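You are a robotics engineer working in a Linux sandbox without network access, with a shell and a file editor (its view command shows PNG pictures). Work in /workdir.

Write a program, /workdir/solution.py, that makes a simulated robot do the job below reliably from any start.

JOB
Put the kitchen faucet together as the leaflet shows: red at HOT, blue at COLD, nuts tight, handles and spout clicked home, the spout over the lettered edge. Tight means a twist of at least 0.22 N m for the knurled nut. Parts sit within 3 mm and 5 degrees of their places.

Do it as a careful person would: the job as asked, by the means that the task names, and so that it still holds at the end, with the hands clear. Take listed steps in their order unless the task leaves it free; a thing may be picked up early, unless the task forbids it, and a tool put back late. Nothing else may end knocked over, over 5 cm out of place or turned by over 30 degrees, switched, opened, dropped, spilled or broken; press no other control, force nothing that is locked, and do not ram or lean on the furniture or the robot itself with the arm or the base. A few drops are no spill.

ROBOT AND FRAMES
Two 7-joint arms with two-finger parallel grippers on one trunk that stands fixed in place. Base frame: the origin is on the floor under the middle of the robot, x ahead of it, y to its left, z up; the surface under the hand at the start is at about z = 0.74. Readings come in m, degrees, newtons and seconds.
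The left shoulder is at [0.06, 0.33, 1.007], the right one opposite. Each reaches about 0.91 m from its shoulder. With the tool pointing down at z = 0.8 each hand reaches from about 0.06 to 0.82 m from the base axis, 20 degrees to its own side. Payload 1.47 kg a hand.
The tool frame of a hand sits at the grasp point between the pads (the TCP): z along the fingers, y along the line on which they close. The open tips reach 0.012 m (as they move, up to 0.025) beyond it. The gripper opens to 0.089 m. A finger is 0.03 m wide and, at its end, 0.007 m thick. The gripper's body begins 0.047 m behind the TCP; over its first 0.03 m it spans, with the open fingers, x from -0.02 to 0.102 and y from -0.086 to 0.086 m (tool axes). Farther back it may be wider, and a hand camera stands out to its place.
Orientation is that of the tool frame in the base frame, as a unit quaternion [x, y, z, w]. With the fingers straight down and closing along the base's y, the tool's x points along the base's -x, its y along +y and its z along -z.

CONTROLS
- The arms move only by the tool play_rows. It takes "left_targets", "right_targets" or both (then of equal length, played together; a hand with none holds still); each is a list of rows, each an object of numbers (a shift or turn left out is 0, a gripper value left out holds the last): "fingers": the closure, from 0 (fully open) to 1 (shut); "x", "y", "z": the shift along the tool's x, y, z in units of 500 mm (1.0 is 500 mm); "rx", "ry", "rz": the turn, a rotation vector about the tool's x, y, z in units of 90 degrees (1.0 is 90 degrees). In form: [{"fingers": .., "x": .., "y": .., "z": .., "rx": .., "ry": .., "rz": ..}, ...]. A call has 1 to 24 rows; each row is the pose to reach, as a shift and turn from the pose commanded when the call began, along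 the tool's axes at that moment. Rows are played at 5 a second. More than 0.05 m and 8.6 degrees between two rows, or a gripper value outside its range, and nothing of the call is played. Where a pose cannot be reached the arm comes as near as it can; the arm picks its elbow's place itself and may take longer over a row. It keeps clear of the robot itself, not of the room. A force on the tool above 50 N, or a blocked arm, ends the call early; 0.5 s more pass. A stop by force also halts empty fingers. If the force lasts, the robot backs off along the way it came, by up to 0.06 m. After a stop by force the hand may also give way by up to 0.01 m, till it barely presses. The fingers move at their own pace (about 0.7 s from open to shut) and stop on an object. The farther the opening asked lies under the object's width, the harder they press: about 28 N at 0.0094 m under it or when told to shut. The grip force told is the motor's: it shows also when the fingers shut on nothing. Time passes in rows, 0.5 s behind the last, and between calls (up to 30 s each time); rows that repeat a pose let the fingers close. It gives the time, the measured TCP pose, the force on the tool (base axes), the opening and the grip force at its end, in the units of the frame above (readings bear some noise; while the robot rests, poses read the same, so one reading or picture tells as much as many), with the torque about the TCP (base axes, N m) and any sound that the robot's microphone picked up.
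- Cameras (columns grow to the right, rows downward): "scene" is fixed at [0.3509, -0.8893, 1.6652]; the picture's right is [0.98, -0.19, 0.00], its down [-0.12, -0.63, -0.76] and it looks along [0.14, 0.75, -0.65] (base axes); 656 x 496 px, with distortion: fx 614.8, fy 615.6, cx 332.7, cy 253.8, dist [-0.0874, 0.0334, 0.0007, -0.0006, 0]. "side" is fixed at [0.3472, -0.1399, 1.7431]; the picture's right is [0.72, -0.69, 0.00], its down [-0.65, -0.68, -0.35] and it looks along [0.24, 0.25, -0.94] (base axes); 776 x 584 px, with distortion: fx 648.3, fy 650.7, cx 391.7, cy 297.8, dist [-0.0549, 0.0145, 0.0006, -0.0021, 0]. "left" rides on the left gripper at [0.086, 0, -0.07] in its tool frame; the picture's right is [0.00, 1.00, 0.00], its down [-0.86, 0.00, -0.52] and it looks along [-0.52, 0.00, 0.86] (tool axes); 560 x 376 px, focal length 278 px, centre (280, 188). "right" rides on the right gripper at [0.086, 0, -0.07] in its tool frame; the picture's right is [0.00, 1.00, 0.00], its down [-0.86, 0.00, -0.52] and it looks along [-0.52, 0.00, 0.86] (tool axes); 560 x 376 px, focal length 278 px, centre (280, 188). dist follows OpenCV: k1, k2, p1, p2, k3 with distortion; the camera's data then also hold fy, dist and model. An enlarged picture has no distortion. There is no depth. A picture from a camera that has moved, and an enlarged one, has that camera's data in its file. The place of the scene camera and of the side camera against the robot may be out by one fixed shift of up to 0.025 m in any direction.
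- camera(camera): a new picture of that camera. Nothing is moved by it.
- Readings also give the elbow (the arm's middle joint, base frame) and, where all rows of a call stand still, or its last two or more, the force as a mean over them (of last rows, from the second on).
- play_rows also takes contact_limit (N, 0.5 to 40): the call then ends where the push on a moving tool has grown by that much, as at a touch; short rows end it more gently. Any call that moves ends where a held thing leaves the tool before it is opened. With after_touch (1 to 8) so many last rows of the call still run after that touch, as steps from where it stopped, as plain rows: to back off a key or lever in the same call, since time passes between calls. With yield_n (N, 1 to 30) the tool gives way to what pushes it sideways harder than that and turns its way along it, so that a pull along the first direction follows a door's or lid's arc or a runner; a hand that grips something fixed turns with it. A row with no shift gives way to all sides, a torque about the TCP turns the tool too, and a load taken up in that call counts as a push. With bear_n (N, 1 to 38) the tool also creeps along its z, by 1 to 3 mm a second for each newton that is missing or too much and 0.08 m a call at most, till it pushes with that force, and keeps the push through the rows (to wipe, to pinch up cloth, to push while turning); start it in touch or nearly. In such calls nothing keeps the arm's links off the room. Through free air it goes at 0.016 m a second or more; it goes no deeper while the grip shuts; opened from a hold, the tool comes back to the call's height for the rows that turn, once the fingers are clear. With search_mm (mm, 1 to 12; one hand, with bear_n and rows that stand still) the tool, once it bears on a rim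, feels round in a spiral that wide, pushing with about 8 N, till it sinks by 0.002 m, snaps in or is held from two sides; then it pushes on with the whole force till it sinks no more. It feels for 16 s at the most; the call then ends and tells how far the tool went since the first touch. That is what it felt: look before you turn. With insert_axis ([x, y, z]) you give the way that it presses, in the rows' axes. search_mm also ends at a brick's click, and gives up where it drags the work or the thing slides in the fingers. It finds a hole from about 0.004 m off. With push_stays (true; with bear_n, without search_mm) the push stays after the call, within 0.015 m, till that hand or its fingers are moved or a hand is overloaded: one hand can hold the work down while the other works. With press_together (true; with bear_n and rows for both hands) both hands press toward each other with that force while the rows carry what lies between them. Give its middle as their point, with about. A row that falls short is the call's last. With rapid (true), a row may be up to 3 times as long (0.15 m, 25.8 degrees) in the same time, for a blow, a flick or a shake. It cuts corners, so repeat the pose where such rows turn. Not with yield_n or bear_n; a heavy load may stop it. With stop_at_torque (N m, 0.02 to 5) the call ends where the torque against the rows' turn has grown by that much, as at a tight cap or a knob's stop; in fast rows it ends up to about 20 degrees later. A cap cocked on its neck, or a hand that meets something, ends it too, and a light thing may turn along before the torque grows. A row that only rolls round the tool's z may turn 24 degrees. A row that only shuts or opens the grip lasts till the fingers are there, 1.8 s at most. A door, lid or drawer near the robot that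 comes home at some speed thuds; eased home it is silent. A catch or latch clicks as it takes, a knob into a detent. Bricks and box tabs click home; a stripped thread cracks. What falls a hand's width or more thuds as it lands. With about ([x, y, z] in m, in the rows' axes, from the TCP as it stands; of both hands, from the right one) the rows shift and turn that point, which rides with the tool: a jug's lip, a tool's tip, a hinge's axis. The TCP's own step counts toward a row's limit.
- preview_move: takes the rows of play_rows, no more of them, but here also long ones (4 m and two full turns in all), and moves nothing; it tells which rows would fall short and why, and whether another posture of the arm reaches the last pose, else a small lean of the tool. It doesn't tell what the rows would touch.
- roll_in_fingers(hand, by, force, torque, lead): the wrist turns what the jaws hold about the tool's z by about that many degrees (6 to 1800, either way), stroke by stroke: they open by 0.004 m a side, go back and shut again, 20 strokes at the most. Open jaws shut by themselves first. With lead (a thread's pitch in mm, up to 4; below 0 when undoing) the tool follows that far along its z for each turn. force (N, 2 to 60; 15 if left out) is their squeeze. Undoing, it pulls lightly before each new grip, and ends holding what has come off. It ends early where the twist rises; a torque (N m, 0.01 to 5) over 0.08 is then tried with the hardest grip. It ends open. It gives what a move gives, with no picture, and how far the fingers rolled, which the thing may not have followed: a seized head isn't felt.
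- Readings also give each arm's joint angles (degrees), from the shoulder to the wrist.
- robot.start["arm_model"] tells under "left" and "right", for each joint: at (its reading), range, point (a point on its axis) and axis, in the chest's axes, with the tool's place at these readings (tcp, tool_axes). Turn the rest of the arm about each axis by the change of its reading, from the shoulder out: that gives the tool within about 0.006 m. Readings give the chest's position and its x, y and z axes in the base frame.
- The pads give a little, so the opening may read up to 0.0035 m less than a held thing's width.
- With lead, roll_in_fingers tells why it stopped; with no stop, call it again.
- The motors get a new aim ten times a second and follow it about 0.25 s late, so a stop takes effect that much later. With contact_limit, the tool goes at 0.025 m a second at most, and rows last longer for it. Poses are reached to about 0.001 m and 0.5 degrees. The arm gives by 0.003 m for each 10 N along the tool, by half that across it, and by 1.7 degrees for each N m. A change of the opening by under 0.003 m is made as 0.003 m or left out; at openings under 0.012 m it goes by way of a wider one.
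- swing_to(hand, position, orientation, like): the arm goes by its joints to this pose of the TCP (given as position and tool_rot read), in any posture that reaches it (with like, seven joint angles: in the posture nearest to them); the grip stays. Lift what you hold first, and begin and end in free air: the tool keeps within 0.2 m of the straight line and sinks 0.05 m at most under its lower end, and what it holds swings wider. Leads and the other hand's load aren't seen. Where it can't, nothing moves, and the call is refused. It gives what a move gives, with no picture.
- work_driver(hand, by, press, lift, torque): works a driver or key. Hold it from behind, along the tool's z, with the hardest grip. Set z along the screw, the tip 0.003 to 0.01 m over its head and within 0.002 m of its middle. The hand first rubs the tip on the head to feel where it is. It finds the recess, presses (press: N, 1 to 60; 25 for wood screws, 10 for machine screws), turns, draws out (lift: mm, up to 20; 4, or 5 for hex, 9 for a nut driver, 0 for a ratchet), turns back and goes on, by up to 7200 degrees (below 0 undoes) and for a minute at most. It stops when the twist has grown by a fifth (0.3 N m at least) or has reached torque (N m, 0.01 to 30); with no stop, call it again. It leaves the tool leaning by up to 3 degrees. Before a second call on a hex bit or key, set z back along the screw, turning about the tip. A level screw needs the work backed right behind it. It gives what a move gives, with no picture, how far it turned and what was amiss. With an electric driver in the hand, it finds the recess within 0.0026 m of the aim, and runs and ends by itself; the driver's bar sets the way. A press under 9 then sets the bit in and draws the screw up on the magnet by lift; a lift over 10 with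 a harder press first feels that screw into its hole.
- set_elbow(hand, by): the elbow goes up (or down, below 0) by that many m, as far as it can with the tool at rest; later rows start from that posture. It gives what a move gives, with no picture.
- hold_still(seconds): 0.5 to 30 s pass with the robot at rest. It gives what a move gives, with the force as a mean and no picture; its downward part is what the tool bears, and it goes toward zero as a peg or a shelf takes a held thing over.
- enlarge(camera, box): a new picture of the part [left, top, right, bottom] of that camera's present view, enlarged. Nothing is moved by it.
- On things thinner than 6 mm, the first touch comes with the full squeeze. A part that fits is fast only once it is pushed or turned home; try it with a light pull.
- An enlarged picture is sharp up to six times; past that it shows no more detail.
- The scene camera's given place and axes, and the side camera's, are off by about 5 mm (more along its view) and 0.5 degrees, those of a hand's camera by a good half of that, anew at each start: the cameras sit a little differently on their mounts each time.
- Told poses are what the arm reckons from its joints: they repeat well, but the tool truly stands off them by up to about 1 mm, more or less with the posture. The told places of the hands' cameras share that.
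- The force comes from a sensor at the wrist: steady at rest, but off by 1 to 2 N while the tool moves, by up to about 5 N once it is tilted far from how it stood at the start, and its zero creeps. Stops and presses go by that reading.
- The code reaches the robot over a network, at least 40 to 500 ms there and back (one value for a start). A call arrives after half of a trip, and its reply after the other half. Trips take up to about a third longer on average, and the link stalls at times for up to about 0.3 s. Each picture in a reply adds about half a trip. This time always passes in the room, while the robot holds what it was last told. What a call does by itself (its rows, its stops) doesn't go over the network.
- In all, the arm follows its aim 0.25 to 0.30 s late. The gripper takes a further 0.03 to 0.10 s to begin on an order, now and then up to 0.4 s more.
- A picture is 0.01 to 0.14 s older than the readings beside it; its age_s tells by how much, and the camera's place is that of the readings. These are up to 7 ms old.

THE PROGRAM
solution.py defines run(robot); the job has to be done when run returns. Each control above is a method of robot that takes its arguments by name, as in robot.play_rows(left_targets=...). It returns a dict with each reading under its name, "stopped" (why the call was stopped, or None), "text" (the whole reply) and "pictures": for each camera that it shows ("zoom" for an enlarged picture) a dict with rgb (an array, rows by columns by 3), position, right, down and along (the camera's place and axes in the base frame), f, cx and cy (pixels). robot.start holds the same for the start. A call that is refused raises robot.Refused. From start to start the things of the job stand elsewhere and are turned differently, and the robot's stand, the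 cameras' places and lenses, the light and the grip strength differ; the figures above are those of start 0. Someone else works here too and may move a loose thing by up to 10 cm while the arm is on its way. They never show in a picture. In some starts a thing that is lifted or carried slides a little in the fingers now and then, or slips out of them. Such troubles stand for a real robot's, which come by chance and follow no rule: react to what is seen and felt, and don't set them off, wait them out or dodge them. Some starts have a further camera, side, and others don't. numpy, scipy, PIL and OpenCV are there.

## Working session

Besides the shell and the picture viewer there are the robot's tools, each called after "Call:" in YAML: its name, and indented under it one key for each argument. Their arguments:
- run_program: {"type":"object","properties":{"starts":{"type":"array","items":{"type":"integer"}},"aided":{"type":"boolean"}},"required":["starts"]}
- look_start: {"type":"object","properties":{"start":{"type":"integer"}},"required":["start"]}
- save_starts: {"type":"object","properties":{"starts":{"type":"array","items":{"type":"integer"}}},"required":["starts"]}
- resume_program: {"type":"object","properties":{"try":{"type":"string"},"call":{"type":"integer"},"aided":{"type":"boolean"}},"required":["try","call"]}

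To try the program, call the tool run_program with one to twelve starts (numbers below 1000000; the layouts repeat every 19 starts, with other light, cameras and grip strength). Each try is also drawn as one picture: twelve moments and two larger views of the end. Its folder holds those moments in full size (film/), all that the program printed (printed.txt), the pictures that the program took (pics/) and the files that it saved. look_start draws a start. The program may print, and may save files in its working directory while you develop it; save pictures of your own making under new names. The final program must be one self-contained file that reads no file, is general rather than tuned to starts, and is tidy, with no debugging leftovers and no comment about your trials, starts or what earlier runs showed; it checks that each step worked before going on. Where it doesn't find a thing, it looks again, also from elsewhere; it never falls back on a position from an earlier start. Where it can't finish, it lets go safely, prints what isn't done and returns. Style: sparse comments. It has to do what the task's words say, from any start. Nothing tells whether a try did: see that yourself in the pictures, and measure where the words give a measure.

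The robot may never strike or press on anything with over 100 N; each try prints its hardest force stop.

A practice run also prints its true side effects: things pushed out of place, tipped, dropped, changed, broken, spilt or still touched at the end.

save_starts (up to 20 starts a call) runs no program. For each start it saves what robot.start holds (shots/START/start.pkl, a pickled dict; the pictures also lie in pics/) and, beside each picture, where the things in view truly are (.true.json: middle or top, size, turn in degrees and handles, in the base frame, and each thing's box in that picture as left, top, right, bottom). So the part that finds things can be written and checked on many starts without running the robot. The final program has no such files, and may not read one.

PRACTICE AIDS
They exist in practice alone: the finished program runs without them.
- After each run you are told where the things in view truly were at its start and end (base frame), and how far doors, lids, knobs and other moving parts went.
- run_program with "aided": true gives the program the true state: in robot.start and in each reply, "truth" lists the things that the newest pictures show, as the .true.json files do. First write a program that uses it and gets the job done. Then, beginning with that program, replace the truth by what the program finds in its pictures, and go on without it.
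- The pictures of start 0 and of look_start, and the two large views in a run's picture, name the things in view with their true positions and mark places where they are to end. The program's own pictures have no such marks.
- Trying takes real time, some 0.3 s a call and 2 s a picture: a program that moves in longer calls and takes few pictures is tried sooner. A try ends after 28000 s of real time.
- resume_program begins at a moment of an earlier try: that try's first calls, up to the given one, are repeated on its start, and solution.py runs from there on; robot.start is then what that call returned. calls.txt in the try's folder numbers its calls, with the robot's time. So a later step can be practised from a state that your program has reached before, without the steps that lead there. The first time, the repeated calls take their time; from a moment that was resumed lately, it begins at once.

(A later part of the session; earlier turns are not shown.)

```bash
cd /workdir && cat src/e_parts.py
```

```text
# ---------------------------------------------------------------- parts

ROUND = range(0, 360, 15)
LOW_GRIPS = [((0, 0, 42), (0, 0, 66), 18, ROUND, 0)]


class Part:
    """A loose part and where it is or, if it is lost, where it was last.

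    Its seat is given in the body's frame. It comes straight down from `lift` above, turned by one
    of `turns`, and slides freely to `tight` above. A grip is the two ends of a line of contact,
    the width there, the turns of the jaws about that line and a cost. Leans are the ways in which
    it can rest on the table.
    """

    def __init__(self, name, shape, seat, lift, tight, turns, grips, leans, colour=None):
        self.name, self.shape, self.turns, self.grips, self.colour = name, shape, turns, grips, colour
        self.seat, self.lift, self.tight = frame(np.array(seat) * MM), lift * MM, tight * MM
        self.leans = leans
        self.size = float(np.linalg.norm(shape.high - shape.low)) / 2
        self.pose, self.lost, self.fast, self.done = None, True, False, False
        self.failed, self.fittings = [], 0

    @property
    def middle(self):
        return carry(self.pose, self.shape.middle)

    def nearest_turn(self, goal, pose):
        """The goal, turned about its axis as the part's symmetry allows, to lie nearest the pose."""
        if self.turns is ROUND:
            return frame(goal[:3, 3], aligning(pose[:3, 2], goal[:3, 2]) @ pose[:3, :3])
        return min((goal @ spun(EZ * angle) for angle in self.turns), key=lambda each: gap(each, pose)[1])


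def make_parts():
    """The parts in the order in which they go on."""
    sides = (("hot", SPAN, RED), ("cold", -SPAN, BLUE))
    standing, flipped, sideways = np.eye(3), turn(EX * 180), turn(EX * 90)
    plate_grips = [((0, y - 20, 8), (0, y + 20, 8), 54, (0, 180), abs(y) / 20) for y in (-20, 0, 20)]
    stem_grips = [((0, 0, 33), (0, 0, 55), 10, ROUND, 0), ((0, 0, 8), (0, 0, 27), 20, ROUND, 3)]
    cross_grips = [((0, 0, 21), (0, 0, 29), 43.5, range(45, 360, 90), 0),
                   ((0, 0, 21), (0, 0, 29), 56, range(0, 360, 90), 2)]
    tube_grips = [((0, 0, z - 14), (0, 0, z + 14), 18, ROUND, abs(z - 110) / 50) for z in (58, 75, 92, 107, 122)]
    tube_grips += [(on_bend(a - 14), on_bend(a + 14), 19, ROUND, 0.6 + a / 120) for a in range(15, 170, 25)]
    handle_leans = [standing, flipped] + [turn(EX * angle) @ turn(EZ * 45) for angle in (74, 168)]
    return [
        Part("deck plate", PLATE, (0, 0, SLAB_TOP), 52, 0, (0, 180), plate_grips, [standing, turn(EY * 90), flipped]),
        *(Part(f"{side} cartridge", cartridge_shape(colour), (0, y, 62), 38, 24, ROUND, stem_grips,
               [standing, turn(EX * 81.6)], colour) for side, y, colour in sides),
        *(Part(f"{side} nut", NUT, (0, y, 77), 49, 6, ROUND, [((0, 0, 2), (0, 0, 18), 42, ROUND, 0)],
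               [standing, sideways, flipped]) for side, y, _ in sides),
        *(Part(f"{side} handle", handle_shape(colour), (0, y, 100), 27, 1, range(0, 360, 90), cross_grips,
               handle_leans, colour) for side, y, colour in sides),
        Part("collar", COLLAR, (0, 0, 66), 34, 0, ROUND, [((0, 0, 3), (0, 0, 22), 40.8, ROUND, 0)],
             [standing, sideways]),
        Part("spout", SPOUT, (0, 0, 62), 38, 1, (0,), tube_grips, [turn(EX * 94), turn(EX * -94)])]


# ---------------------------------------------------------------- finding

SURE = 0.11


def upright(pose, height):
    return frame([*pose[:2, 3], height], aligning(pose[:3, 2], EZ) @ pose[:3, :3])


def resting(shape, rotation, place):
    """The pose with that rotation whose lowest point lies at the height of the place."""
    middle = rotation @ shape.middle
    return frame(place - [middle[0], middle[1], (shape.skin @ rotation[2]).min()], rotation)


def find_body(views, low, high):
    evidence = Evidence(views, low, high, 0.008)
    proposals = each_with_each(yaws(range(0, 360, 6)), floor_grid(low, high, 0.012))
    return evidence.search(BODY, *proposals, (6, 6, 0, 0, 0, 3), 1)[0]


def find_fixtures(shapes, views, low, high, known):
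    """The poses of those of the shapes that are seen to stand on the table."""
    evidence, floor = Evidence(views, low, (*high[:2], TABLE + 0.03), 0.003), floor_grid(low, high, 0.004)
    proposals = each_with_each(yaws(range(0, 180, 10)), floor[distance_to(known, floor + 0.03 * EZ) > 0.015])
    found = {}
    for shape in shapes:
        for pose in evidence.search(shape, *proposals, (2, 2, 0, 0, 0, 4), 30):
            pose, support = fit(shape, pose, views, LYING, (4, 3, *FINE), known)
            if support > 2.5 * SURE:
                found[shape] = pose
                break
    return found


def find_leaflet(points, solids):
    """The leaning plane on which most of the unexplained features lie, as a solid."""
    points = points[(points[:, 2] > TABLE + 0.01) & (distance_to(solids, points) > 0.01)]
    best = points[:0]
    for _ in range(300 if len(points) > 40 else 0):
        a, b, c = RANDOM.choice(points, 3, replace=False)
        normal = unit(np.cross(b - a, c - a))
        close = points[abs((points - a) @ normal) < 2 * MM]
        if 0 < abs(normal[2]) < 0.9 and len(close) > len(best):
            best = close
    if len(best) < 40:
        return []
    centre = best.mean(0)
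    normal = np.linalg.svd(best - centre, full_matrices=False)[2][2]
    normal *= np.sign(normal[2])
    across = unit(np.cross(EZ, normal))
    up = np.cross(normal, across)
    pose = frame(centre - up * (centre[2] - TABLE) / up[2], np.stack([across, up, normal], axis=1))
    left, right = np.percentile((best - centre) @ across, [0.5, 99.5]) / MM
    return [(Shape([Block((left - 35, 0, -150), (right + 35, 330, 4))]), pose)]


def find_cloth(views, low, high):
    """Wide things of a colour that is not wood's, as balls on the table."""
    cells = floor_grid(low, high, 0.015) + 0.02 * EZ
    seen, coloured = np.zeros((2, len(cells)))
    for view in views:
        mask = coloured_areas(view)[1]
        seen += view.shows(cells)
        coloured += view.shows(cells) * sample(mask, view.project(cells)[0] / 4, cv2.INTER_NEAREST)
    cells = cells[(seen > 1) & (coloured > 0.75 * seen)]
    return Balls(np.c_[cells, np.full(len(cells), 0.018)])


def propose_spout(evidence):
    """Poses that start from the brass plug, then poses that start from the bend."""
    rotations = Rotation.random(30000, 0).as_matrix()
    for spot in evidence.brass_spots(4):
        yield from evidence.search(SPOUT, rotations, spot - rotations @ (0.014 * EZ), (4,) * 6, 3)
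    places, directions = evidence.strands(15000)
    places, directions = np.vstack([places, places]), np.vstack([directions, -directions])
    across = unit(np.cross(directions, EZ + 0.01 * EX))
    bases = np.stack([directions, across, np.cross(directions, across)], axis=2)
    rotations = np.concatenate([bases @ turn(EX * angle) for angle in ROUND])
    places = np.tile(places, (len(ROUND), 1)) - rotations @ on_bend(90) * MM
    lowest = (places[:, 2:] + rotations[:, 2] @ np.vstack([0.01 * EZ, SPINE[::4]]).T).min(1) - TABLE
    likely = (lowest > -0.015) & (lowest < 0.08)
    yield from evidence.search(SPOUT, rotations[likely], places[likely], (5, 5, 5, 6, 6, 6), 10)


def ground(solids, places):
    """The places, raised to the top of what stands there, unless that is tall."""
    heights = np.zeros(len(places))
    for height in np.arange(1, 72, 2) * MM:
        heights[distance_to(solids, places + height * EZ, 0) < 0] = height + MM
    return (places + heights[:, None] * EZ)[heights < 0.07]


def lying_ways(part, lean):
    """The part resting at the origin with that lean, turned in all ways that look different."""
    if part.shape is PLATE:
        angles = range(0, 180, 4) if abs(lean[2, 2]) > 0.999 else range(0, 360, 4)
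    elif abs(lean[2, 2]) > 0.999:
        angles = (0,) if part.turns is ROUND else range(0, 90, 15)
    else:
        angles = range(0, 360, 12)
    return np.array([spun(EZ * angle) for angle in angles]) @ resting(part.shape, lean, np.zeros(3))


def propose(part, evidence, floor, lean, count):
    """Poses worth a closer fit in which the part rests on one of the places of the floor."""
    ways, long = lying_ways(part, lean), part.shape is PLATE
    middles = floor + carry(ways[0], part.shape.middle)
    floor = floor[evidence.busy[evidence.cell(middles)[0]] > (0.01 if long else 0.03)]
    rotations, places = each_with_each(ways[:, :3, :3], floor)
    places += np.repeat(ways[:, :3, 3], len(floor), axis=0)
    return evidence.search(part.shape, rotations, places, (2, 4 if long else 2, 0, 0, 0, 2 if long else 10), count)


def propose_propped(part, evidence, floor, solids):
    """Poses worth a closer fit in which the part leans on something."""
    count, floor = 200000, floor[distance_to(solids, floor + 0.01 * EZ, part.size) < part.size]
    rests = np.array([resting(part.shape, lean, np.zeros(3)) for lean in part.leans])
    rests = rests[RANDOM.integers(len(rests), size=count)]
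    angles = np.c_[RANDOM.normal(size=(count, 2)) * 20, RANDOM.uniform(0, 360, count)]
    spins = Rotation.from_euler("xyz", angles, degrees=True).as_matrix()
    places = RANDOM.choice(floor, count) + RANDOM.uniform(0, 0.04, (count, 1)) * EZ
    places += np.einsum("nij,nj->ni", spins, rests[:, :3, 3])
    return evidence.search(part.shape, spins @ rests[:, :3, :3], places, (2, 2, 2, 6, 6, 6), 10)


def propose_at(part, spot, features, lean):
    """Poses worth a closer fit near a spot; this goes by outlines, which highlights do not upset."""
    shifts = floor_grid((-0.028,) * 2, (0.029,) * 2, 0.002) - TABLE * EZ
    nearest = sorted(features, key=lambda view: np.linalg.norm(view.eye - spot) - view.shows(spot[None])[0])[:5]
    tried = [best_shift(part.shape, shifted(way, spot), shifts, {view: features[view] for view in nearest})
             for way in lying_ways(part, lean)]
    return [pose for pose, _ in sorted(tried, key=lambda each: -each[1])[:3]]


def fit_spout(pose, views, others):
    """A free fit from several starts, as a tube's edges repeat."""
    best = fit(SPOUT, pose, views, (20,) * 6, (5, 4, 3, *FINE), others)
    if best[1] > 0.07:
        for step in (*np.eye(3), *-np.eye(3)):
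            best = best_of([best, fit(SPOUT, best[0] @ frame(step * 8 * MM), views, (20,) * 6, (4, 3, *FINE), others)])
    return best


def is_vacant(part, pose, solids):
    """Whether the pose is not that of another part, nor sunk in anything, a plug's hole apart."""
    middle, skin = carry(pose, part.shape.middle), carry(pose, part.shape.skin)
    taken = any(np.linalg.norm(middle - carry(at, shape.middle)) < 0.012 for shape, at in solids
                if shape not in (SPOUT, PLATE) and at[2, 3] < TABLE + 0.03)
    if part.turns is ROUND and part.colour is not None or part.shape is SPOUT:
        skin = skin[part.shape.skin[:, 2] > 0.026]
    return not taken and (distance_to(solids, skin) < -1.5 * MM).mean() < 0.1


def find_spout(spout, views, low, high, solids):
    best, least = None, SURE + 0.04
    for pose in propose_spout(Evidence(views, low, (*high[:2], TABLE + 0.27), 0.007, solids)):
        pose, support = fit_spout(pose, views, solids)
        if support > least and is_vacant(spout, pose, solids):
            best, least = pose, support
        if least > SURE + 0.1:
            break
    return best


def find_parts(parts, views, low, high, solids):
    """Gives each part the pose that the pictures support best, if any; all but the spout stand upright."""
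    evidence, solids, found = Evidence(views, low, (*high[:2], TABLE + 0.06), 0.003, solids), list(solids), []
    for part in parts[:-1]:
        floor = floor_grid(low, high, 0.006 if part.shape is PLATE else 0.003)
        for pose in propose(part, evidence, floor, part.leans[0], 5):
            pose, support = fit(part.shape, pose, views, LYING, others=solids)
            if support > SURE and has_colour(part, pose, views):
                found.append((support, part, pose))
    for _, part, pose in sorted(found, key=lambda entry: -entry[0]):
        if part.lost and is_vacant(part, pose, solids):
            part.pose, part.lost = pose, False
            solids.append((part.shape, pose))
    parts[-1].pose = find_spout(parts[-1], views, low, high, solids)
    parts[-1].lost = parts[-1].pose is None


def find_fallen(part, views, low, high, solids):
    """The poses that a fall may have left and that the pictures support, the best first."""
    if part.shape is SPOUT:
        return [pose for pose in [find_spout(part, views, low, high, solids)] if pose is not None]
    evidence, long = Evidence(views, low, (*high[:2], TABLE + 0.15), 0.003, solids), part.shape is PLATE
    floor = ground(solids, floor_grid(low, high, 0.006 if long else 0.003))
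    table, raised = floor[floor[:, 2] == TABLE], floor[floor[:, 2] > TABLE]
    lying = [pose for lean in part.leans for places in (table, raised)
             for pose in propose(part, evidence, places, lean, 6)]
    propped = propose_propped(part, evidence, floor, solids)
    features = {view: picture_features(view, MM, ()) for view in views}
    for spot in () if long else odd_spots(views, table, solids, 4):
        lying += [pose for lean in part.leans for pose in propose_at(part, spot, features, lean)]
        if distance_to(solids, spot[None] + 0.02 * EZ, 0.04)[0] < 0.04:
            propped += [pose for angle in (25, 50, 120, 150)
                        for pose in propose_at(part, spot, features, turn(EX * angle) @ part.leans[0])]
    fits = [fit(part.shape, pose, views, LYING, others=solids) for pose in lying]
    for pose in propped:
        pose, support = fit_placed(part, [pose], views, solids, 0)
        skin = carry(pose, part.shape.skin)
        if distance_to(solids, skin).min() < 2.5 * MM and skin[:, 2].min() > TABLE - 2 * MM:
            fits.append((pose, support - 0.04))
    ranked = []
    for pose, support in fits:
        if support > SURE / 2 and is_vacant(part, pose, solids) and has_colour(part, pose, views):
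            skin = carry(pose, part.shape.skin)
            shown = np.mean(sorted(in_sight(view, skin, solids).mean() for view in views)[-3:])
            ranked.append((support * min(1.0, 1.5 * shown), pose))
    poses = []
    for _, pose in sorted(ranked, key=lambda entry: -entry[0]):
        if all(gap(pose, other)[0] > 0.008 or angle_between(pose[:3, 2], other[:3, 2]) > 10 for other in poses):
            poses.append(pose)
    return poses


def fit_swivel(pose, views, others):
    """Fits how the spout is turned about its shank; a great change needs more support."""
    fits = [fit(CROOK, pose @ spun(EZ * yaw), views, (0.1, 0.1, 0.2, 0.05, 0.05, 20), (3, *FINE), others, pose)
            for yaw in range(-18, 19, 6)]
    return max(fits, key=lambda each: each[1] - 0.004 * gap(each[0], pose)[1])[0]


def fit_plugged(pose, views, others):
    """Fits the spout where its plug is held: first its turn, then the little that it may lean."""
    pose = fit_swivel(pose, views, others)
    return fit(SPOUT, pose, views, (0.15, 0.15, 0.3, 0.2, 0.2, 9), FINE[1:], others, pose)


def fit_held(part, hand, views, others):
    """Fits a part that the jaws hold: it can hardly shift toward either of them."""
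    def refit(pose, *spreads):
        return fit(part.shape, pose, views, (0.8, 0.4, 0.8, 2, 3, 2), spreads, others, hand)

    plain = fit(part.shape, part.pose, views, (9, 9, 9, 0, 0, 0), (3, *FINE), others)
    free = best_of([refit(plain[0], *FINE[1:]), refit(part.pose, 4, 3, *FINE)])
    if part.shape is SPOUT or max(free[1], plain[1]) < SURE + 0.06:
        free = best_of([free] + [refit(hand @ spun(angle * axis) @ inverse(hand) @ part.pose, 3, *FINE)
                                 for axis in np.eye(3) for angle in (-7, 7)])
    if part.shape is SPOUT:
        return refit(fit_swivel(free[0], views, others), *FINE[1:])
    return free if free[1] > plain[1] + 0.025 else plain


def fit_placed(part, poses, views, others, margin=0.07):
    """Fits a part from the poses; their tilt is kept unless another one is better by the margin."""
    kept = best_of(fit(part.shape, pose, views, (2, 2, 2, 0, 0, 9), spreads, others)
                   for pose in poses for spreads in (FINE[1:], (3, *FINE)))
    tilted = best_of(fit(part.shape, pose, views, LOOSE, spreads, others)
                     for pose, spreads in ((kept[0], FINE[1:]), (poses[0], (4, 3, *FINE))))
    return tilted if tilted[1] > kept[1] + margin else kept


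def on_table(part, pose):
    """A pose that is all but upright on the table, made exact."""
    if pose[2, 2] > 0.998 and abs(pose[2, 3] - TABLE) < 0.003 and part.shape is not SPOUT:
        return upright(pose, TABLE)
    return pose


def has_colour(part, pose, views):
    if part.colour is None or pose[2, 2] < 0.5 and part.turns is not ROUND:
        return True
    shares = tint(part.shape, pose, views)
    return shares[part.colour] > max(0.15, 2 * shares[1 - part.colour])
```

```bash
cd /workdir && cat src/f_bench.py src/g_plan.py
```

```text
# ---------------------------------------------------------------- the bench

# The camera's place from the middle of the work (ahead, outward, up) with the hand's yaw and pitch.
SURVEY = [(-0.14, 0.22, 0.33, 18, -3), (-0.22, 0.04, 0.35, 25, -8), (-0.06, 0.05, 0.35, 105, -12),
          (0.06, 0.12, 0.34, 165, -22), (0.06, 0.28, 0.30, 220, -18), (-0.08, 0.34, 0.32, 285, 0)]
WORKSPACE = np.array([0.35, -0.45, TABLE]), np.array([0.95, 0.45, TABLE + 0.1])


def room(balls, solids, table=True):
    """The least clearance of the balls; it is exact up to 0.02 m."""
    clear = (distance_to(solids, balls[:, :3], balls[:, 3] + 0.02) - balls[:, 3]).min()
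    return min(clear, (balls[:, 2] - balls[:, 3]).min() - TABLE) if table else clear


def skin_balls(shape, pose):
    points = carry(pose, shape.skin[::max(1, len(shape.skin) // 200)])
    return np.c_[points, np.zeros(len(points))]


class Bench:
    """The two arms and what is known of the table: where things are and how to get round them."""

    def __init__(self, robot):
        self.robot, self.readings = robot, dict(robot.start)
        self.arms = [Arm(robot, self.readings, name) for name in SIDES]
        self.parts = make_parts()
        self.body = self.holder = self.known_table = None
        self.fixed, self.cloth = [], Balls(np.zeros((0, 4)))

    def other(self, arm):
        return self.arms[arm is self.arms[0]]

    def solids(self, *without):
        return self.fixed + [(part.shape, part.pose) for part in self.parts if not (part.lost or part in without)]

    def obstacles(self, *without):
        """The solids, the cloth, and the space in which a lost part may be."""
        unsure = [(Shape([Block((-220, -220, 0), (220, 220, 100 + 1.3 * part.size / MM))]),
                   frame([*part.middle[:2], TABLE])) for part in self.parts if part.lost and part.pose is not None]
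        return self.solids(*without) + unsure + [(self.cloth, np.eye(4))]

    def keep_off(self, arm):
        """The other arm, with the distance that the robot keeps from itself."""
        return [(Balls(self.other(arm).balls() + (0, 0, 0, 0.025)), np.eye(4))]

    def routes(self, arm, goal, clearance):
        """Clear ways to the goal as lists of postures, the low and roomy ones first."""
        start, end = arm.read("joint angles"), arm.solve(goal)
        if end is None:
            raise Trouble(f"the {arm.name} hand cannot reach where it should go")
        ends = [(clearance(joints), arm.forward(joints)[0][:3, 3]) for joints in (start, end)]

        def is_clear(joints, wanted):
            place = arm.forward(joints)[0][:3, 3]
            return clearance(joints) > min(wanted, *(at - 0.003 + 0.15 * np.linalg.norm(place - there)
                                                     for at, there in ends))

        def ways():
            for wanted, rise in product((0.035, 0.014), (None, 0, 0.04, 0.09, 0.15)):
                height = 0 if rise is None else max(arm.aim[2, 3], goal[2, 3]) + rise
                yield wanted, [arm.solve(arm.within_reach(shifted(pose, (height - pose[2, 3]) * EZ)))
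                               for pose in (arm.aim, goal) if height - pose[2, 3] > 0.005]
            for _ in range(80):
                above = [arm.solve(arm.within_reach(shifted(backed(pose, RANDOM.uniform(0, 0.08)),
                                                            RANDOM.uniform((-0.1, -0.08, 0), (0.04, 0.08, 0.15)))))
                         for pose in (arm.aim, goal)]
                if all(joints is not None for joints in above):
                    middle = np.mean(above, axis=0) + RANDOM.normal(size=7) * (15, 15, 0, 15, 15, 15, 0)
                    yield 0.014, [above[0], middle, above[1]]

        for wanted, way in ways():
            if all(joints is not None for joints in way) and all(
                    is_clear(joints, wanted) for joints in arm.sweep([start, *way, end], 0.018)):
                yield [start, *way, end]

    def legs(self, arm, way, clearance):
        """The poses of a way, closer together at its ends and near things, cut into calls."""
        postures, index, poses = arm.sweep(way, 0.0025), 0, []
        while index < len(postures):
            pace = min(4 + min(index, len(postures) - index) / 4, 1 + 160 * clearance(postures[index]))
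            index += int(np.clip(pace, 3, 12 if arm.load else 14))
            poses.append(arm.forward(postures[min(index, len(postures)) - 1])[0])
        return [poses[first:first + 21] for first in range(0, len(poses), 21)]

    def travel(self, arm, goal, width=None):
        """Goes through free air; the jaws go to the width on the way, if one is given."""
        obstacles, widest = self.obstacles(arm.load) + self.keep_off(arm), max(arm.width, width or 0)

        def clearance(joints):
            pose = arm.forward(joints)[0]
            balls = [hand_balls(pose, widest), arm.link_balls(joints)]
            if arm.load:
                balls.append(skin_balls(arm.load.shape, pose @ arm.held))
            return room(np.vstack(balls), obstacles)

        arm.raise_elbow()
        ways = self.routes(arm, goal, clearance)
        for _ in range(16):
            way = next(ways, None)
            if way is None:
                break
            for leg in self.legs(arm, way, clearance):
                if not arm.can_follow(leg):
                    break
                if arm.follow(leg, width):
                    self.doubt(arm)
                    raise Trouble(f"the {arm.name} hand was stopped on its way")
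                if gap(arm.pose, leg[-1])[0] > 0.008 or gap(arm.pose, leg[-1])[1] > 3:
                    note("short", arm.name, arm.readings["text"][-300:], gap(arm.pose, leg[-1]))
                    raise Trouble(f"the {arm.name} hand fell short")
                arm.raise_elbow()
                ways = self.routes(arm, goal, clearance)
            else:
                note("travel", arm.name, len(way), arm.read("joint angles"), arm.solve(goal), gap(arm.pose, goal)[0] / MM, self.readings["clock"])
                return
        raise Trouble(f"no clear way for the {arm.name} hand")

    def doubt(self, arm):
        """After a bump, a loose part near the hand may be elsewhere than was thought."""
        for part in self.parts:
            if not (part.lost or part.done or part is arm.load):
                part.lost = room(hand_balls(arm.pose, arm.width), [(part.shape, part.pose)], False) < 0.04

    def parked(self, arm):
        return frame((0.3, arm.side * 0.47, 1.05), hand_axes(arm.side * 120))

    def park(self, arm):
        if gap(arm.pose, self.parked(arm))[0] > 0.02:
            self.travel(arm, self.parked(arm), 0)

    def view(self, arm, picture):
        view = View(picture, arm.name, arm.mount)
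        view.hide(np.vstack([hand_balls(arm.pose, arm.width), self.other(arm).balls()]))
        return view

    def enlarged(self, arm, left, top, scale):
        box = [float(value) for value in (left, top, left + 560 * scale, top + 376 * scale)]
        return arm.call("enlarge", camera=arm.name, box=box)["pictures"]["zoom"]

    def look_wide(self, arm):
        """The hand camera's whole view at twice its size."""
        tiles = [[self.enlarged(arm, left, top, 0.5) for left in (0, 280)] for top in (0, 188)]
        rgb = np.vstack([np.hstack([tile["rgb"] for tile in row]) for row in tiles])
        return self.view(arm, {**tiles[0][0], "rgb": rgb})

    def look_at(self, arm, point, radius):
        x, y, depth = carry(inverse(arm.pose @ CAMERA), point)
        scale = float(np.clip(278 * radius / max(depth, 0.01) / 188, 1 / 6, 1))
        corner = 278 * np.array([x, y]) / max(depth, 0.01) + np.array([280, 188]) * (1 - scale)
        return self.view(arm, self.enlarged(arm, *np.clip(corner, 0, np.array([560, 376]) * (1 - scale)), scale))

    def take_vantage(self, arm, points, radius, seen_from, part, slant):
        """Brings a camera where it sees the points of a part well, from another side than before."""
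        other, middle = [(Balls(self.other(arm).balls()), np.eye(4))], np.mean(points, axis=0)
        options = []
        for yaw, off, farther in product(range(0, 360, 15), (-25, -12, 0, 12), (0, 0.07, 0.15, 0.25)):
            rotation = hand_axes(yaw, slant + off - 22)
            eye = middle - (0.14 + min(1.2 * radius, 0.16) + farther) * hand_axes(yaw, slant + off)[:, 2]
            pose = frame(eye - rotation @ CAMERA[:3, 3], rotation)
            if np.linalg.norm(backed(pose, 0.247)[:3, 3] - arm.shoulder) < 0.715:
                sights = np.vstack([np.linspace(point + 0.03 * unit(eye - point), eye, 16) for point in points])
                hidden = distance_to(self.solids(part) + other, sights).reshape(-1, 16).min(1) < 0.008
                alike = max([abs(unit(eye - middle) @ unit(before - middle)) for before in seen_from], default=0)
                if alike < 0.95 and not hidden.all():
                    options.append((3 * (alike ** 2 + hidden.sum()) + 4 * farther + abs(off) / 40
                                    + gap(pose, arm.pose)[0], pose))
        obstacles, tries = self.obstacles() + self.keep_off(arm), 0
        for _, pose in sorted(options, key=lambda option: option[0]):
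            joints = arm.solve(pose, 0.01)
            if joints is None or tries == 4:
                continue
            if room(np.vstack([hand_balls(pose, 0), arm.link_balls(joints)]) + (0, 0, 0, 0.025), obstacles) > 0.015:
                try:
                    self.travel(arm, pose, 0)
                    return True
                except Trouble as trouble:
                    note("vantage", trouble)
                    tries += 1
        note("no vantage", arm.name, len(options), tries)
        return False

    def overlook(self, centre):
        views = []
        for arm in self.arms:
            self.park(self.other(arm))
            for ahead, outward, up, yaw, pitch in SURVEY:
                eye = np.array([centre[0] + ahead, centre[1] + arm.side * outward, TABLE + up])
                rotation = hand_axes(heading(eye - arm.shoulder) + arm.side * yaw, pitch)
                try:
                    self.travel(arm, arm.within_reach(frame(eye - rotation @ CAMERA[:3, 3], rotation)), 0)
                except Trouble:
                    continue
                views.append(self.look_wide(arm))
        return views

    def region(self, wider=0.0):
        centre = self.body[:3, 3]
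        return np.array([WORKSPACE[0][0], centre[1] - 0.44 - wider, TABLE]), centre + (0.27, 0.44 + wider, 0)

    def survey(self):
        """Finds the body, calibrates the hand cameras on the way, and then finds everything else."""
        first = [self.view(arm, self.robot.start["pictures"][arm.name]) for arm in self.arms]
        centre = find_body(first, *WORKSPACE)[:3, 3]
        for arm in self.arms:
            if gap(arm.pose, self.parked(arm))[0] > 0.02:
                arm.swing(self.parked(arm))
        for _ in range(3):
            views = self.overlook(np.clip(centre, (0.55, -0.25, 0), (0.75, 0.25, 1)))
            mounts, points = calibrate(views)
            for view in views:
                view.set_mount(mounts[view.hand])
            body, support = fit(BODY, find_body(views, *WORKSPACE), views, LYING, (5, 4, 3, *FINE))
            if support > SURE and np.linalg.norm(body[:3, 3] - centre) < 0.08:
                break
            centre = body[:3, 3] if support > SURE else RANDOM.uniform(*WORKSPACE)
        if support < SURE:
            raise Trouble("the faucet body was not found")
        mounts = refit_mounts(mounts, body, views)
        for each in self.arms:
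            each.mount = mounts[each.name]
        for view in views:
            view.set_mount(mounts[view.hand])
        self.body = fit(BODY, body, views, LYING)[0]
        low, high = self.region()
        self.cloth = find_cloth(views, low, high)
        self.fixed = [(BODY, self.body), *find_leaflet(points, [(BODY, self.body)])]
        fixtures = find_fixtures((HOLDER, RACK), views, low, high, [*self.fixed, (self.cloth, np.eye(4))])
        note("fixtures", *[(inverse(self.body) @ pose)[:3, 3] / MM for pose in fixtures.values()])
        if HOLDER not in fixtures:
            raise Trouble("the spout's holder was not found")
        self.holder = fixtures[HOLDER]
        self.fixed += fixtures.items()
        find_parts(self.parts, views, low, high, self.fixed)
        self.map_table()
        return True

    def map_table(self):
        """The table surely reaches as far as the things that lie on it."""
        points = np.vstack([carry(pose, shape.skin) for shape, pose in self.solids()] + [self.cloth.balls[:, :3]])
        self.known_table = ConvexHull(points[abs(points[:, 2] - TABLE - 0.015) < 0.02, :2]).equations

    def pictures_of(self, part, point, radius, count, look):
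        """Up to that many pictures of a point from different sides, by the nearer hand first."""
        views = []
        for arm in sorted(self.arms, key=lambda arm: np.linalg.norm(arm.shoulder - point)):
            if len(views) < 2:
                self.park(self.other(arm))
                while len(views) < count and self.take_vantage(
                        arm, [point], radius, [view.eye for view in views], part, 28):
                    views.append(look(arm))
        return views

    def find(self, part):
        """Looks for a lost part near where it was last, and then all over the table."""
        if part.pose is not None:
            near, span = np.array([*part.middle[:2], TABLE]), 0.16 + part.size
            views = self.pictures_of(part, near + 0.03 * EZ, span, 4, self.look_wide)
            note("search", part, part.pose, 0.0, views)
            if views and (self.found_in_place(part, views)
                          or self.found_in(part, views, near - (span, span, 0), near + span)):
                return
        for shift in (0, 0.06, 0.1):
            views = self.overlook(self.body[:3, 3] + RANDOM.uniform(-shift, shift, 3))
            note("overlook", part, part.pose, 0.0, views)
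            if self.found_in(part, views, *self.region(0.12)):
                return
        raise Hopeless(f"the {part.name} is nowhere to be seen")

    def found_in(self, part, views, low, high):
        """Searches the pictures, and takes a closer look at what they suggest."""
        others = self.solids()
        for guess in find_fallen(part, views, low, high, others)[:4]:
            middle = carry(guess, part.shape.middle)
            close = self.pictures_of(part, middle, part.size + 0.06, 3,
                                     lambda arm: self.look_at(arm, middle, part.size + 0.02)) or views
            pose, support = (fit_spout(guess, close, others) if part.shape is SPOUT
                             else fit_placed(part, [guess], close, others, 0.05))
            note("inspect", part, pose, support, close)
            if self.accept(part, pose, support - 0.05, close):
                return True
        return False

    def accept(self, part, pose, support, views):
        if support > SURE and has_colour(part, pose, views) and is_vacant(part, pose, self.solids()):
            part.pose, part.lost = on_table(part, pose), False
        return not part.lost

    def found_in_place(self, part, views):
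        """Tries the places where a part is likeliest: where it was, on the table below, and on its seat."""
        seat, others = part.nearest_turn(self.body @ part.seat, part.pose), self.solids()
        if part.shape is SPOUT:
            fits = [fit_spout(part.pose, views, others)]
            fits += [fit_plugged(frame(at[:3, 3], upright(part.pose, 0)[:3, :3]), views, others)
                     for at in (seat, self.holder) if gap(at, part.pose)[0] < 0.06]
        else:
            starts = [part.pose, upright(part.pose, TABLE), seat, shifted(seat, part.tight * EZ)]
            fits = [fit_placed(part, [start], views, others, 0.05) for start in starts]
        pose, support = best_of(fits)
        note("in place", part, pose, support, [])
        return self.accept(part, pose, support - 0.08, views)

    def register(self, view, landmark):
        """Shifts a view so that it shows a fixture where that is known to be."""
        shape, pose = landmark
        others = [(part.shape, part.pose) for part in self.parts if not (part.lost or part.done)]
        seen, support = fit(shape, pose, [view], (3, 3, 0, 0, 0, 0), others=others, pivot=view.pose)
        note("register", view.hand, (seen - pose)[:3, 3] / MM, support)
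        if support > 0.07 and gap(seen, pose)[0] < 0.005:
            view.set_mount(inverse(view.told) @ shifted(view.pose, pose[:3, 3] - seen[:3, 3]))
        return view


# ---------------------------------------------------------------- grasps

# How much wider than the part the jaws open, the clearance and the spare reach asked, and the cost.
MARGINS = [(0.022, 0.006, 0.012, 0.0), (0.012, 0.003, 0.004, 0.8), (0.007, 0.0012, 0.001, 2.0)]
APPROACH = 0.065

Grasp = namedtuple("Grasp", "arm pinch width opening way_out goal")


def pinches(grips):
    """All ways to close the jaws on a part: the hand's poses in its frame, widths and costs."""
    poses, widths, costs = [], [], []
    for a, b, width, turns, cost in grips:
        a, b = np.array(a) * MM, np.array(b) * MM
        line = np.linspace(-0.5, 0.5, 12)[:, None] * np.linalg.norm(b - a) * EZ
        spins = np.array([frame((a + b) / 2, aligning(EZ, b - a) @ turn(EZ * (angle - 90))) for angle in turns])
        for tilt, depth, aside in product((-8, 8, *range(0, 360, 15)), (2, 5, 8, 11, 15), (0, -8, 8)):
            tips = spun(EY * (180 + tilt)) @ frame((aside * MM, 0, depth * MM))
            x, _, z = carry(inverse(tips), line).T / MM
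            contact = np.mean(np.clip(-z / 7, 0, 1) * np.clip((15.5 - abs(x)) / 3, 0, 1))
            if contact > 0.28:
                poses.append(spins @ backed(tips, tip_reach(width * MM)))
                widths += [width * MM] * len(spins)
                costs += [cost + 1.5 * (1 - contact) + abs(aside) / 25 + depth / 100] * len(spins)
    return np.concatenate(poses), np.array(widths), np.array(costs)


def level_shifts(lengths):
    return [turn(EZ * angle) @ EX * length * MM for length in lengths for angle in range(0, 360, 15)]


def slides_freely(shape, pose, steps, solids):
    before = np.minimum(distance_to(solids, carry(pose, shape.skin)), MM)
    return all((distance_to(solids, carry(shifted(pose, step), shape.skin)) > before - 1.5 * MM).all()
               for step in steps)


def way_out(shape, pose, solids):
    """The shortest level shift after which a part can be lifted straight up."""
    in_a_hole = distance_to(solids, carry(pose, shape.skin)).min() < -7 * MM
    for shift in [] if in_a_hole else [np.zeros(3), *level_shifts((6, 12, 20, 30, 45))]:
        rises = [shift + EZ * rise * MM for rise in (3, 6, 10, 15, 22, 30, 40, 55)]
        if slides_freely(shape, pose, [*np.linspace(0, shift, 6)[1:], *rises], solids):
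            return shift
    return np.zeros(3)


def reaches(arm, stops, spare, obstacles):
    """Whether the arm gets to all the poses in much the same posture."""
    postures = []
    for stop in stops:
        postures.append(arm.solve(stop, spare))
        if postures[-1] is None:
            return False
    return np.ptp(postures, axis=0).max() < 45 and room(arm.link_balls(postures[0]), obstacles) > 0.015


def plan_grasp(bench, part, pose, goals, margins=MARGINS, steepest=68, grips=None):
    """The best grasp that takes the part from the pose to one of the goals, or None."""
    obstacles = bench.obstacles(part)
    shift = way_out(part.shape, pose, bench.solids(part))
    poses, widths, costs = pinches(grips or part.grips)
    tilts = np.degrees(np.arccos(np.clip(-poses[:, :3, 2] @ np.array([pose, *goals])[:, 2, :3].T, -1, 1)))
    goal_tilts, tilts = tilts[:, 1:], np.array([tilts[:, 0], tilts[:, 1:].min(1)])
    costs = costs + ((tilts / 45) ** 2 + tilts / 40).sum(0)
    for failed in part.failed:
        costs += 1.5 * (np.linalg.norm(poses[:, :3, 3] - failed[:3, 3], axis=1) < 0.02) * (
            np.einsum("nij,ij->n", poses[:, :3, :3], failed[:3, :3]) > 2.7)
    hands = pose @ poses
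    tips = hands[:, 2, 3] + hands[:, 2, 2] * [tip_reach(width) for width in widths] - TABLE
    tips -= 0.0155 * abs(hands[:, 2, 0]) + (widths / 2 + 0.01) * abs(hands[:, 2, 1])
    usable = np.flatnonzero((tilts.max(0) < steepest) & (tips > 2.4 * MM))
    options = sorted((costs[k] + margin[3] + 0.6 * np.linalg.norm(hands[k, :3, 3] - arm.shoulder), k, m, a)
                     for k in usable for m, margin in enumerate(margins) for a, arm in enumerate(bench.arms)
                     if np.linalg.norm(hands[k, :3, 3] - 0.247 * hands[k, :3, 2] - arm.shoulder) < 0.725)
    order = np.argsort([gap(goal, pose)[1] * (len(part.turns) > 1) for goal in goals], kind="stable")

    @lru_cache(maxsize=None)
    def pick_room(k, m):
        closed = hand_balls(hands[k], widths[k] + 0.004)
        if room(closed, [(part.shape, pose)], False) < 0.5 * MM or room(closed, []) < 1.5 * MM:
            return -1
        opened = [hand_balls(backed(hands[k], by), widths[k] + margins[m][0]) for by in (0, 0.02, 0.04, APPROACH)]
        clear = min(room(closed, obstacles, False), room(opened[0], obstacles, False))
        if clear < margins[m][1] or room(np.vstack(opened), [(part.shape, pose)], False) < MM:
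            return -1
        lifted = [hand_balls(shifted(hands[k], shift + rise * EZ), widths[k]) for rise in (0, 0.02, 0.04)]
        return min(clear, room(np.vstack(opened[1:] + lifted), obstacles, False))

    @lru_cache(maxsize=None)
    def can_place(rounded, width, m, a):
        hand = np.array(rounded).reshape(4, 4)
        stops = (hand, shifted(hand, part.lift * EZ), backed(hand, 0.04))
        if not reaches(bench.arms[a], stops, margins[m][2], obstacles):
            return False
        balls = [hand_balls(shifted(hand, rise * EZ), width) for rise in (0, part.lift / 2, part.lift)]
        balls += [hand_balls(backed(hand, by), width + margins[m][0]) for by in (0, 0.02, 0.04)]
        return room(np.vstack(balls), obstacles) > margins[m][1] / 4 + MM

    for _, k, m, a in options[:15000]:
        arm, hand = bench.arms[a], hands[k]
        stops = (hand, backed(hand, APPROACH), shifted(hand, shift + 0.04 * EZ))
        if pick_room(k, m) < margins[m][1] or not reaches(arm, stops, margins[m][2], obstacles):
            continue
        for g in order[goal_tilts[k, order] < min(tilts[1, k] + 10, steepest)]:
            if can_place(tuple((goals[g] @ poses[k]).round(5).ravel()), widths[k], m, a):
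                return Grasp(arm, poses[k], widths[k], min(widths[k] + margins[m][0], OPEN), shift, goals[g])
    return None


def turned(goal, turns):
    return [goal @ spun(EZ * angle) for angle in turns]


def holder_goals(bench):
    """The spout upright in its holder, the bend clear of the faucet."""
    goals = turned(frame(bench.holder[:3, 3], bench.body[:3, :3]), sorted(range(0, 181, 15), key=lambda angle: abs(angle - 35)))
    others = [solid for solid in bench.obstacles(bench.parts[-1]) if solid[0] is not HOLDER]
    return [goal for goal in goals if room(skin_balls(SPOUT, goal), others, False) > 0.012]


def free_rests(bench, part, least):
    """For each way in which the part can lie, the roomiest place near the robot; the best first."""
    spots, rests = floor_grid(*bench.region(), 0.015), []
    for lean in part.leans:
        for yaw in (0,) if lean[2, 2] > 0.999 and part.turns is ROUND else range(0, 360, 30):
            pose = resting(part.shape, turn(EZ * yaw) @ lean, np.zeros(3))
            skin = carry(pose, part.shape.skin[::max(1, len(part.shape.skin) // 40)])
            beyond = (spots[:, None, :2] + skin[:, :2]) @ bench.known_table[:, :2].T + bench.known_table[:, 2]
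            inside = spots[beyond.max((1, 2)) < 0.015]
            clear = distance_to(bench.obstacles(part), (inside[:, None] + skin).reshape(-1, 3), 0.05)
            clear = clear.reshape(len(inside), len(skin)).min(1)
            worth = np.minimum(clear, 0.045) - 0.05 * np.linalg.norm(inside - (0.52, 0, TABLE), axis=1)
            if len(inside) and clear[worth.argmax()] > least:
                rests.append((worth.max(), shifted(pose, inside[worth.argmax()])))
    return [pose for _, pose in sorted(rests, key=lambda rest: -rest[0])]


def plan_by_stages(bench, part, goals, least):
    """A grasp that lays the part down so that a second one gets it to a goal, or None."""
    for steepest, rest in product((50, 68), free_rests(bench, part, least)):
        if angle_between(rest[2, :3], part.pose[2, :3]) < 130 or part.shape is not SPOUT:
            if plan_grasp(bench, part, rest, goals, MARGINS[:2], steepest):
                grasp = plan_grasp(bench, part, part.pose, turned(rest, part.turns))
                if grasp:
                    return grasp
    return None


def plan_drag(bench, plate, goals):
    """How to draw the plate into the open by a corner of the shut fingers in its middle hole.

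    Returns the arm, the hand's pose in the plate's frame and the shift, or None.
    """
    obstacles, hooks = bench.obstacles(plate), []
    for roll, pitch, side in product((0, 12, -12), (35, -35, 50, -50), (90, -90)):
        rotation = turn(EY * roll) @ hand_axes(side, pitch)
        corner = np.array([0.015 * np.sign(-rotation[2, 0]), 0, tip_reach(0)])
        hooks.append(frame(0.008 * EZ - rotation @ corner, rotation))
    arms = sorted(bench.arms, key=lambda arm: np.linalg.norm(arm.shoulder - plate.middle))
    for margins in (MARGINS[:1], MARGINS[:2]):
        for shift in level_shifts((12, 20, 28, 36, 50)):
            pose = shifted(plate.pose, shift)
            if abs(unit(shift) @ pose[:3, 0]) < 0.7 or not slides_freely(
                    PLATE, plate.pose, np.linspace(0, 1.15 * shift, 6)[1:], obstacles):
                continue
            if not plan_grasp(bench, plate, pose, goals, margins, 20):
                continue
            for hook, arm in product(hooks, arms):
                hand = plate.pose @ hook
                stops = [hand, shifted(hand, 1.3 * shift), shifted(hand, 0.04 * EZ)]
                if room(np.vstack([hand_balls(stop, 0) for stop in stops]), obstacles, False) > 0.004 \
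                        and reaches(arm, stops, 0.008, obstacles):
                    return arm, hook, shift
    return None
```

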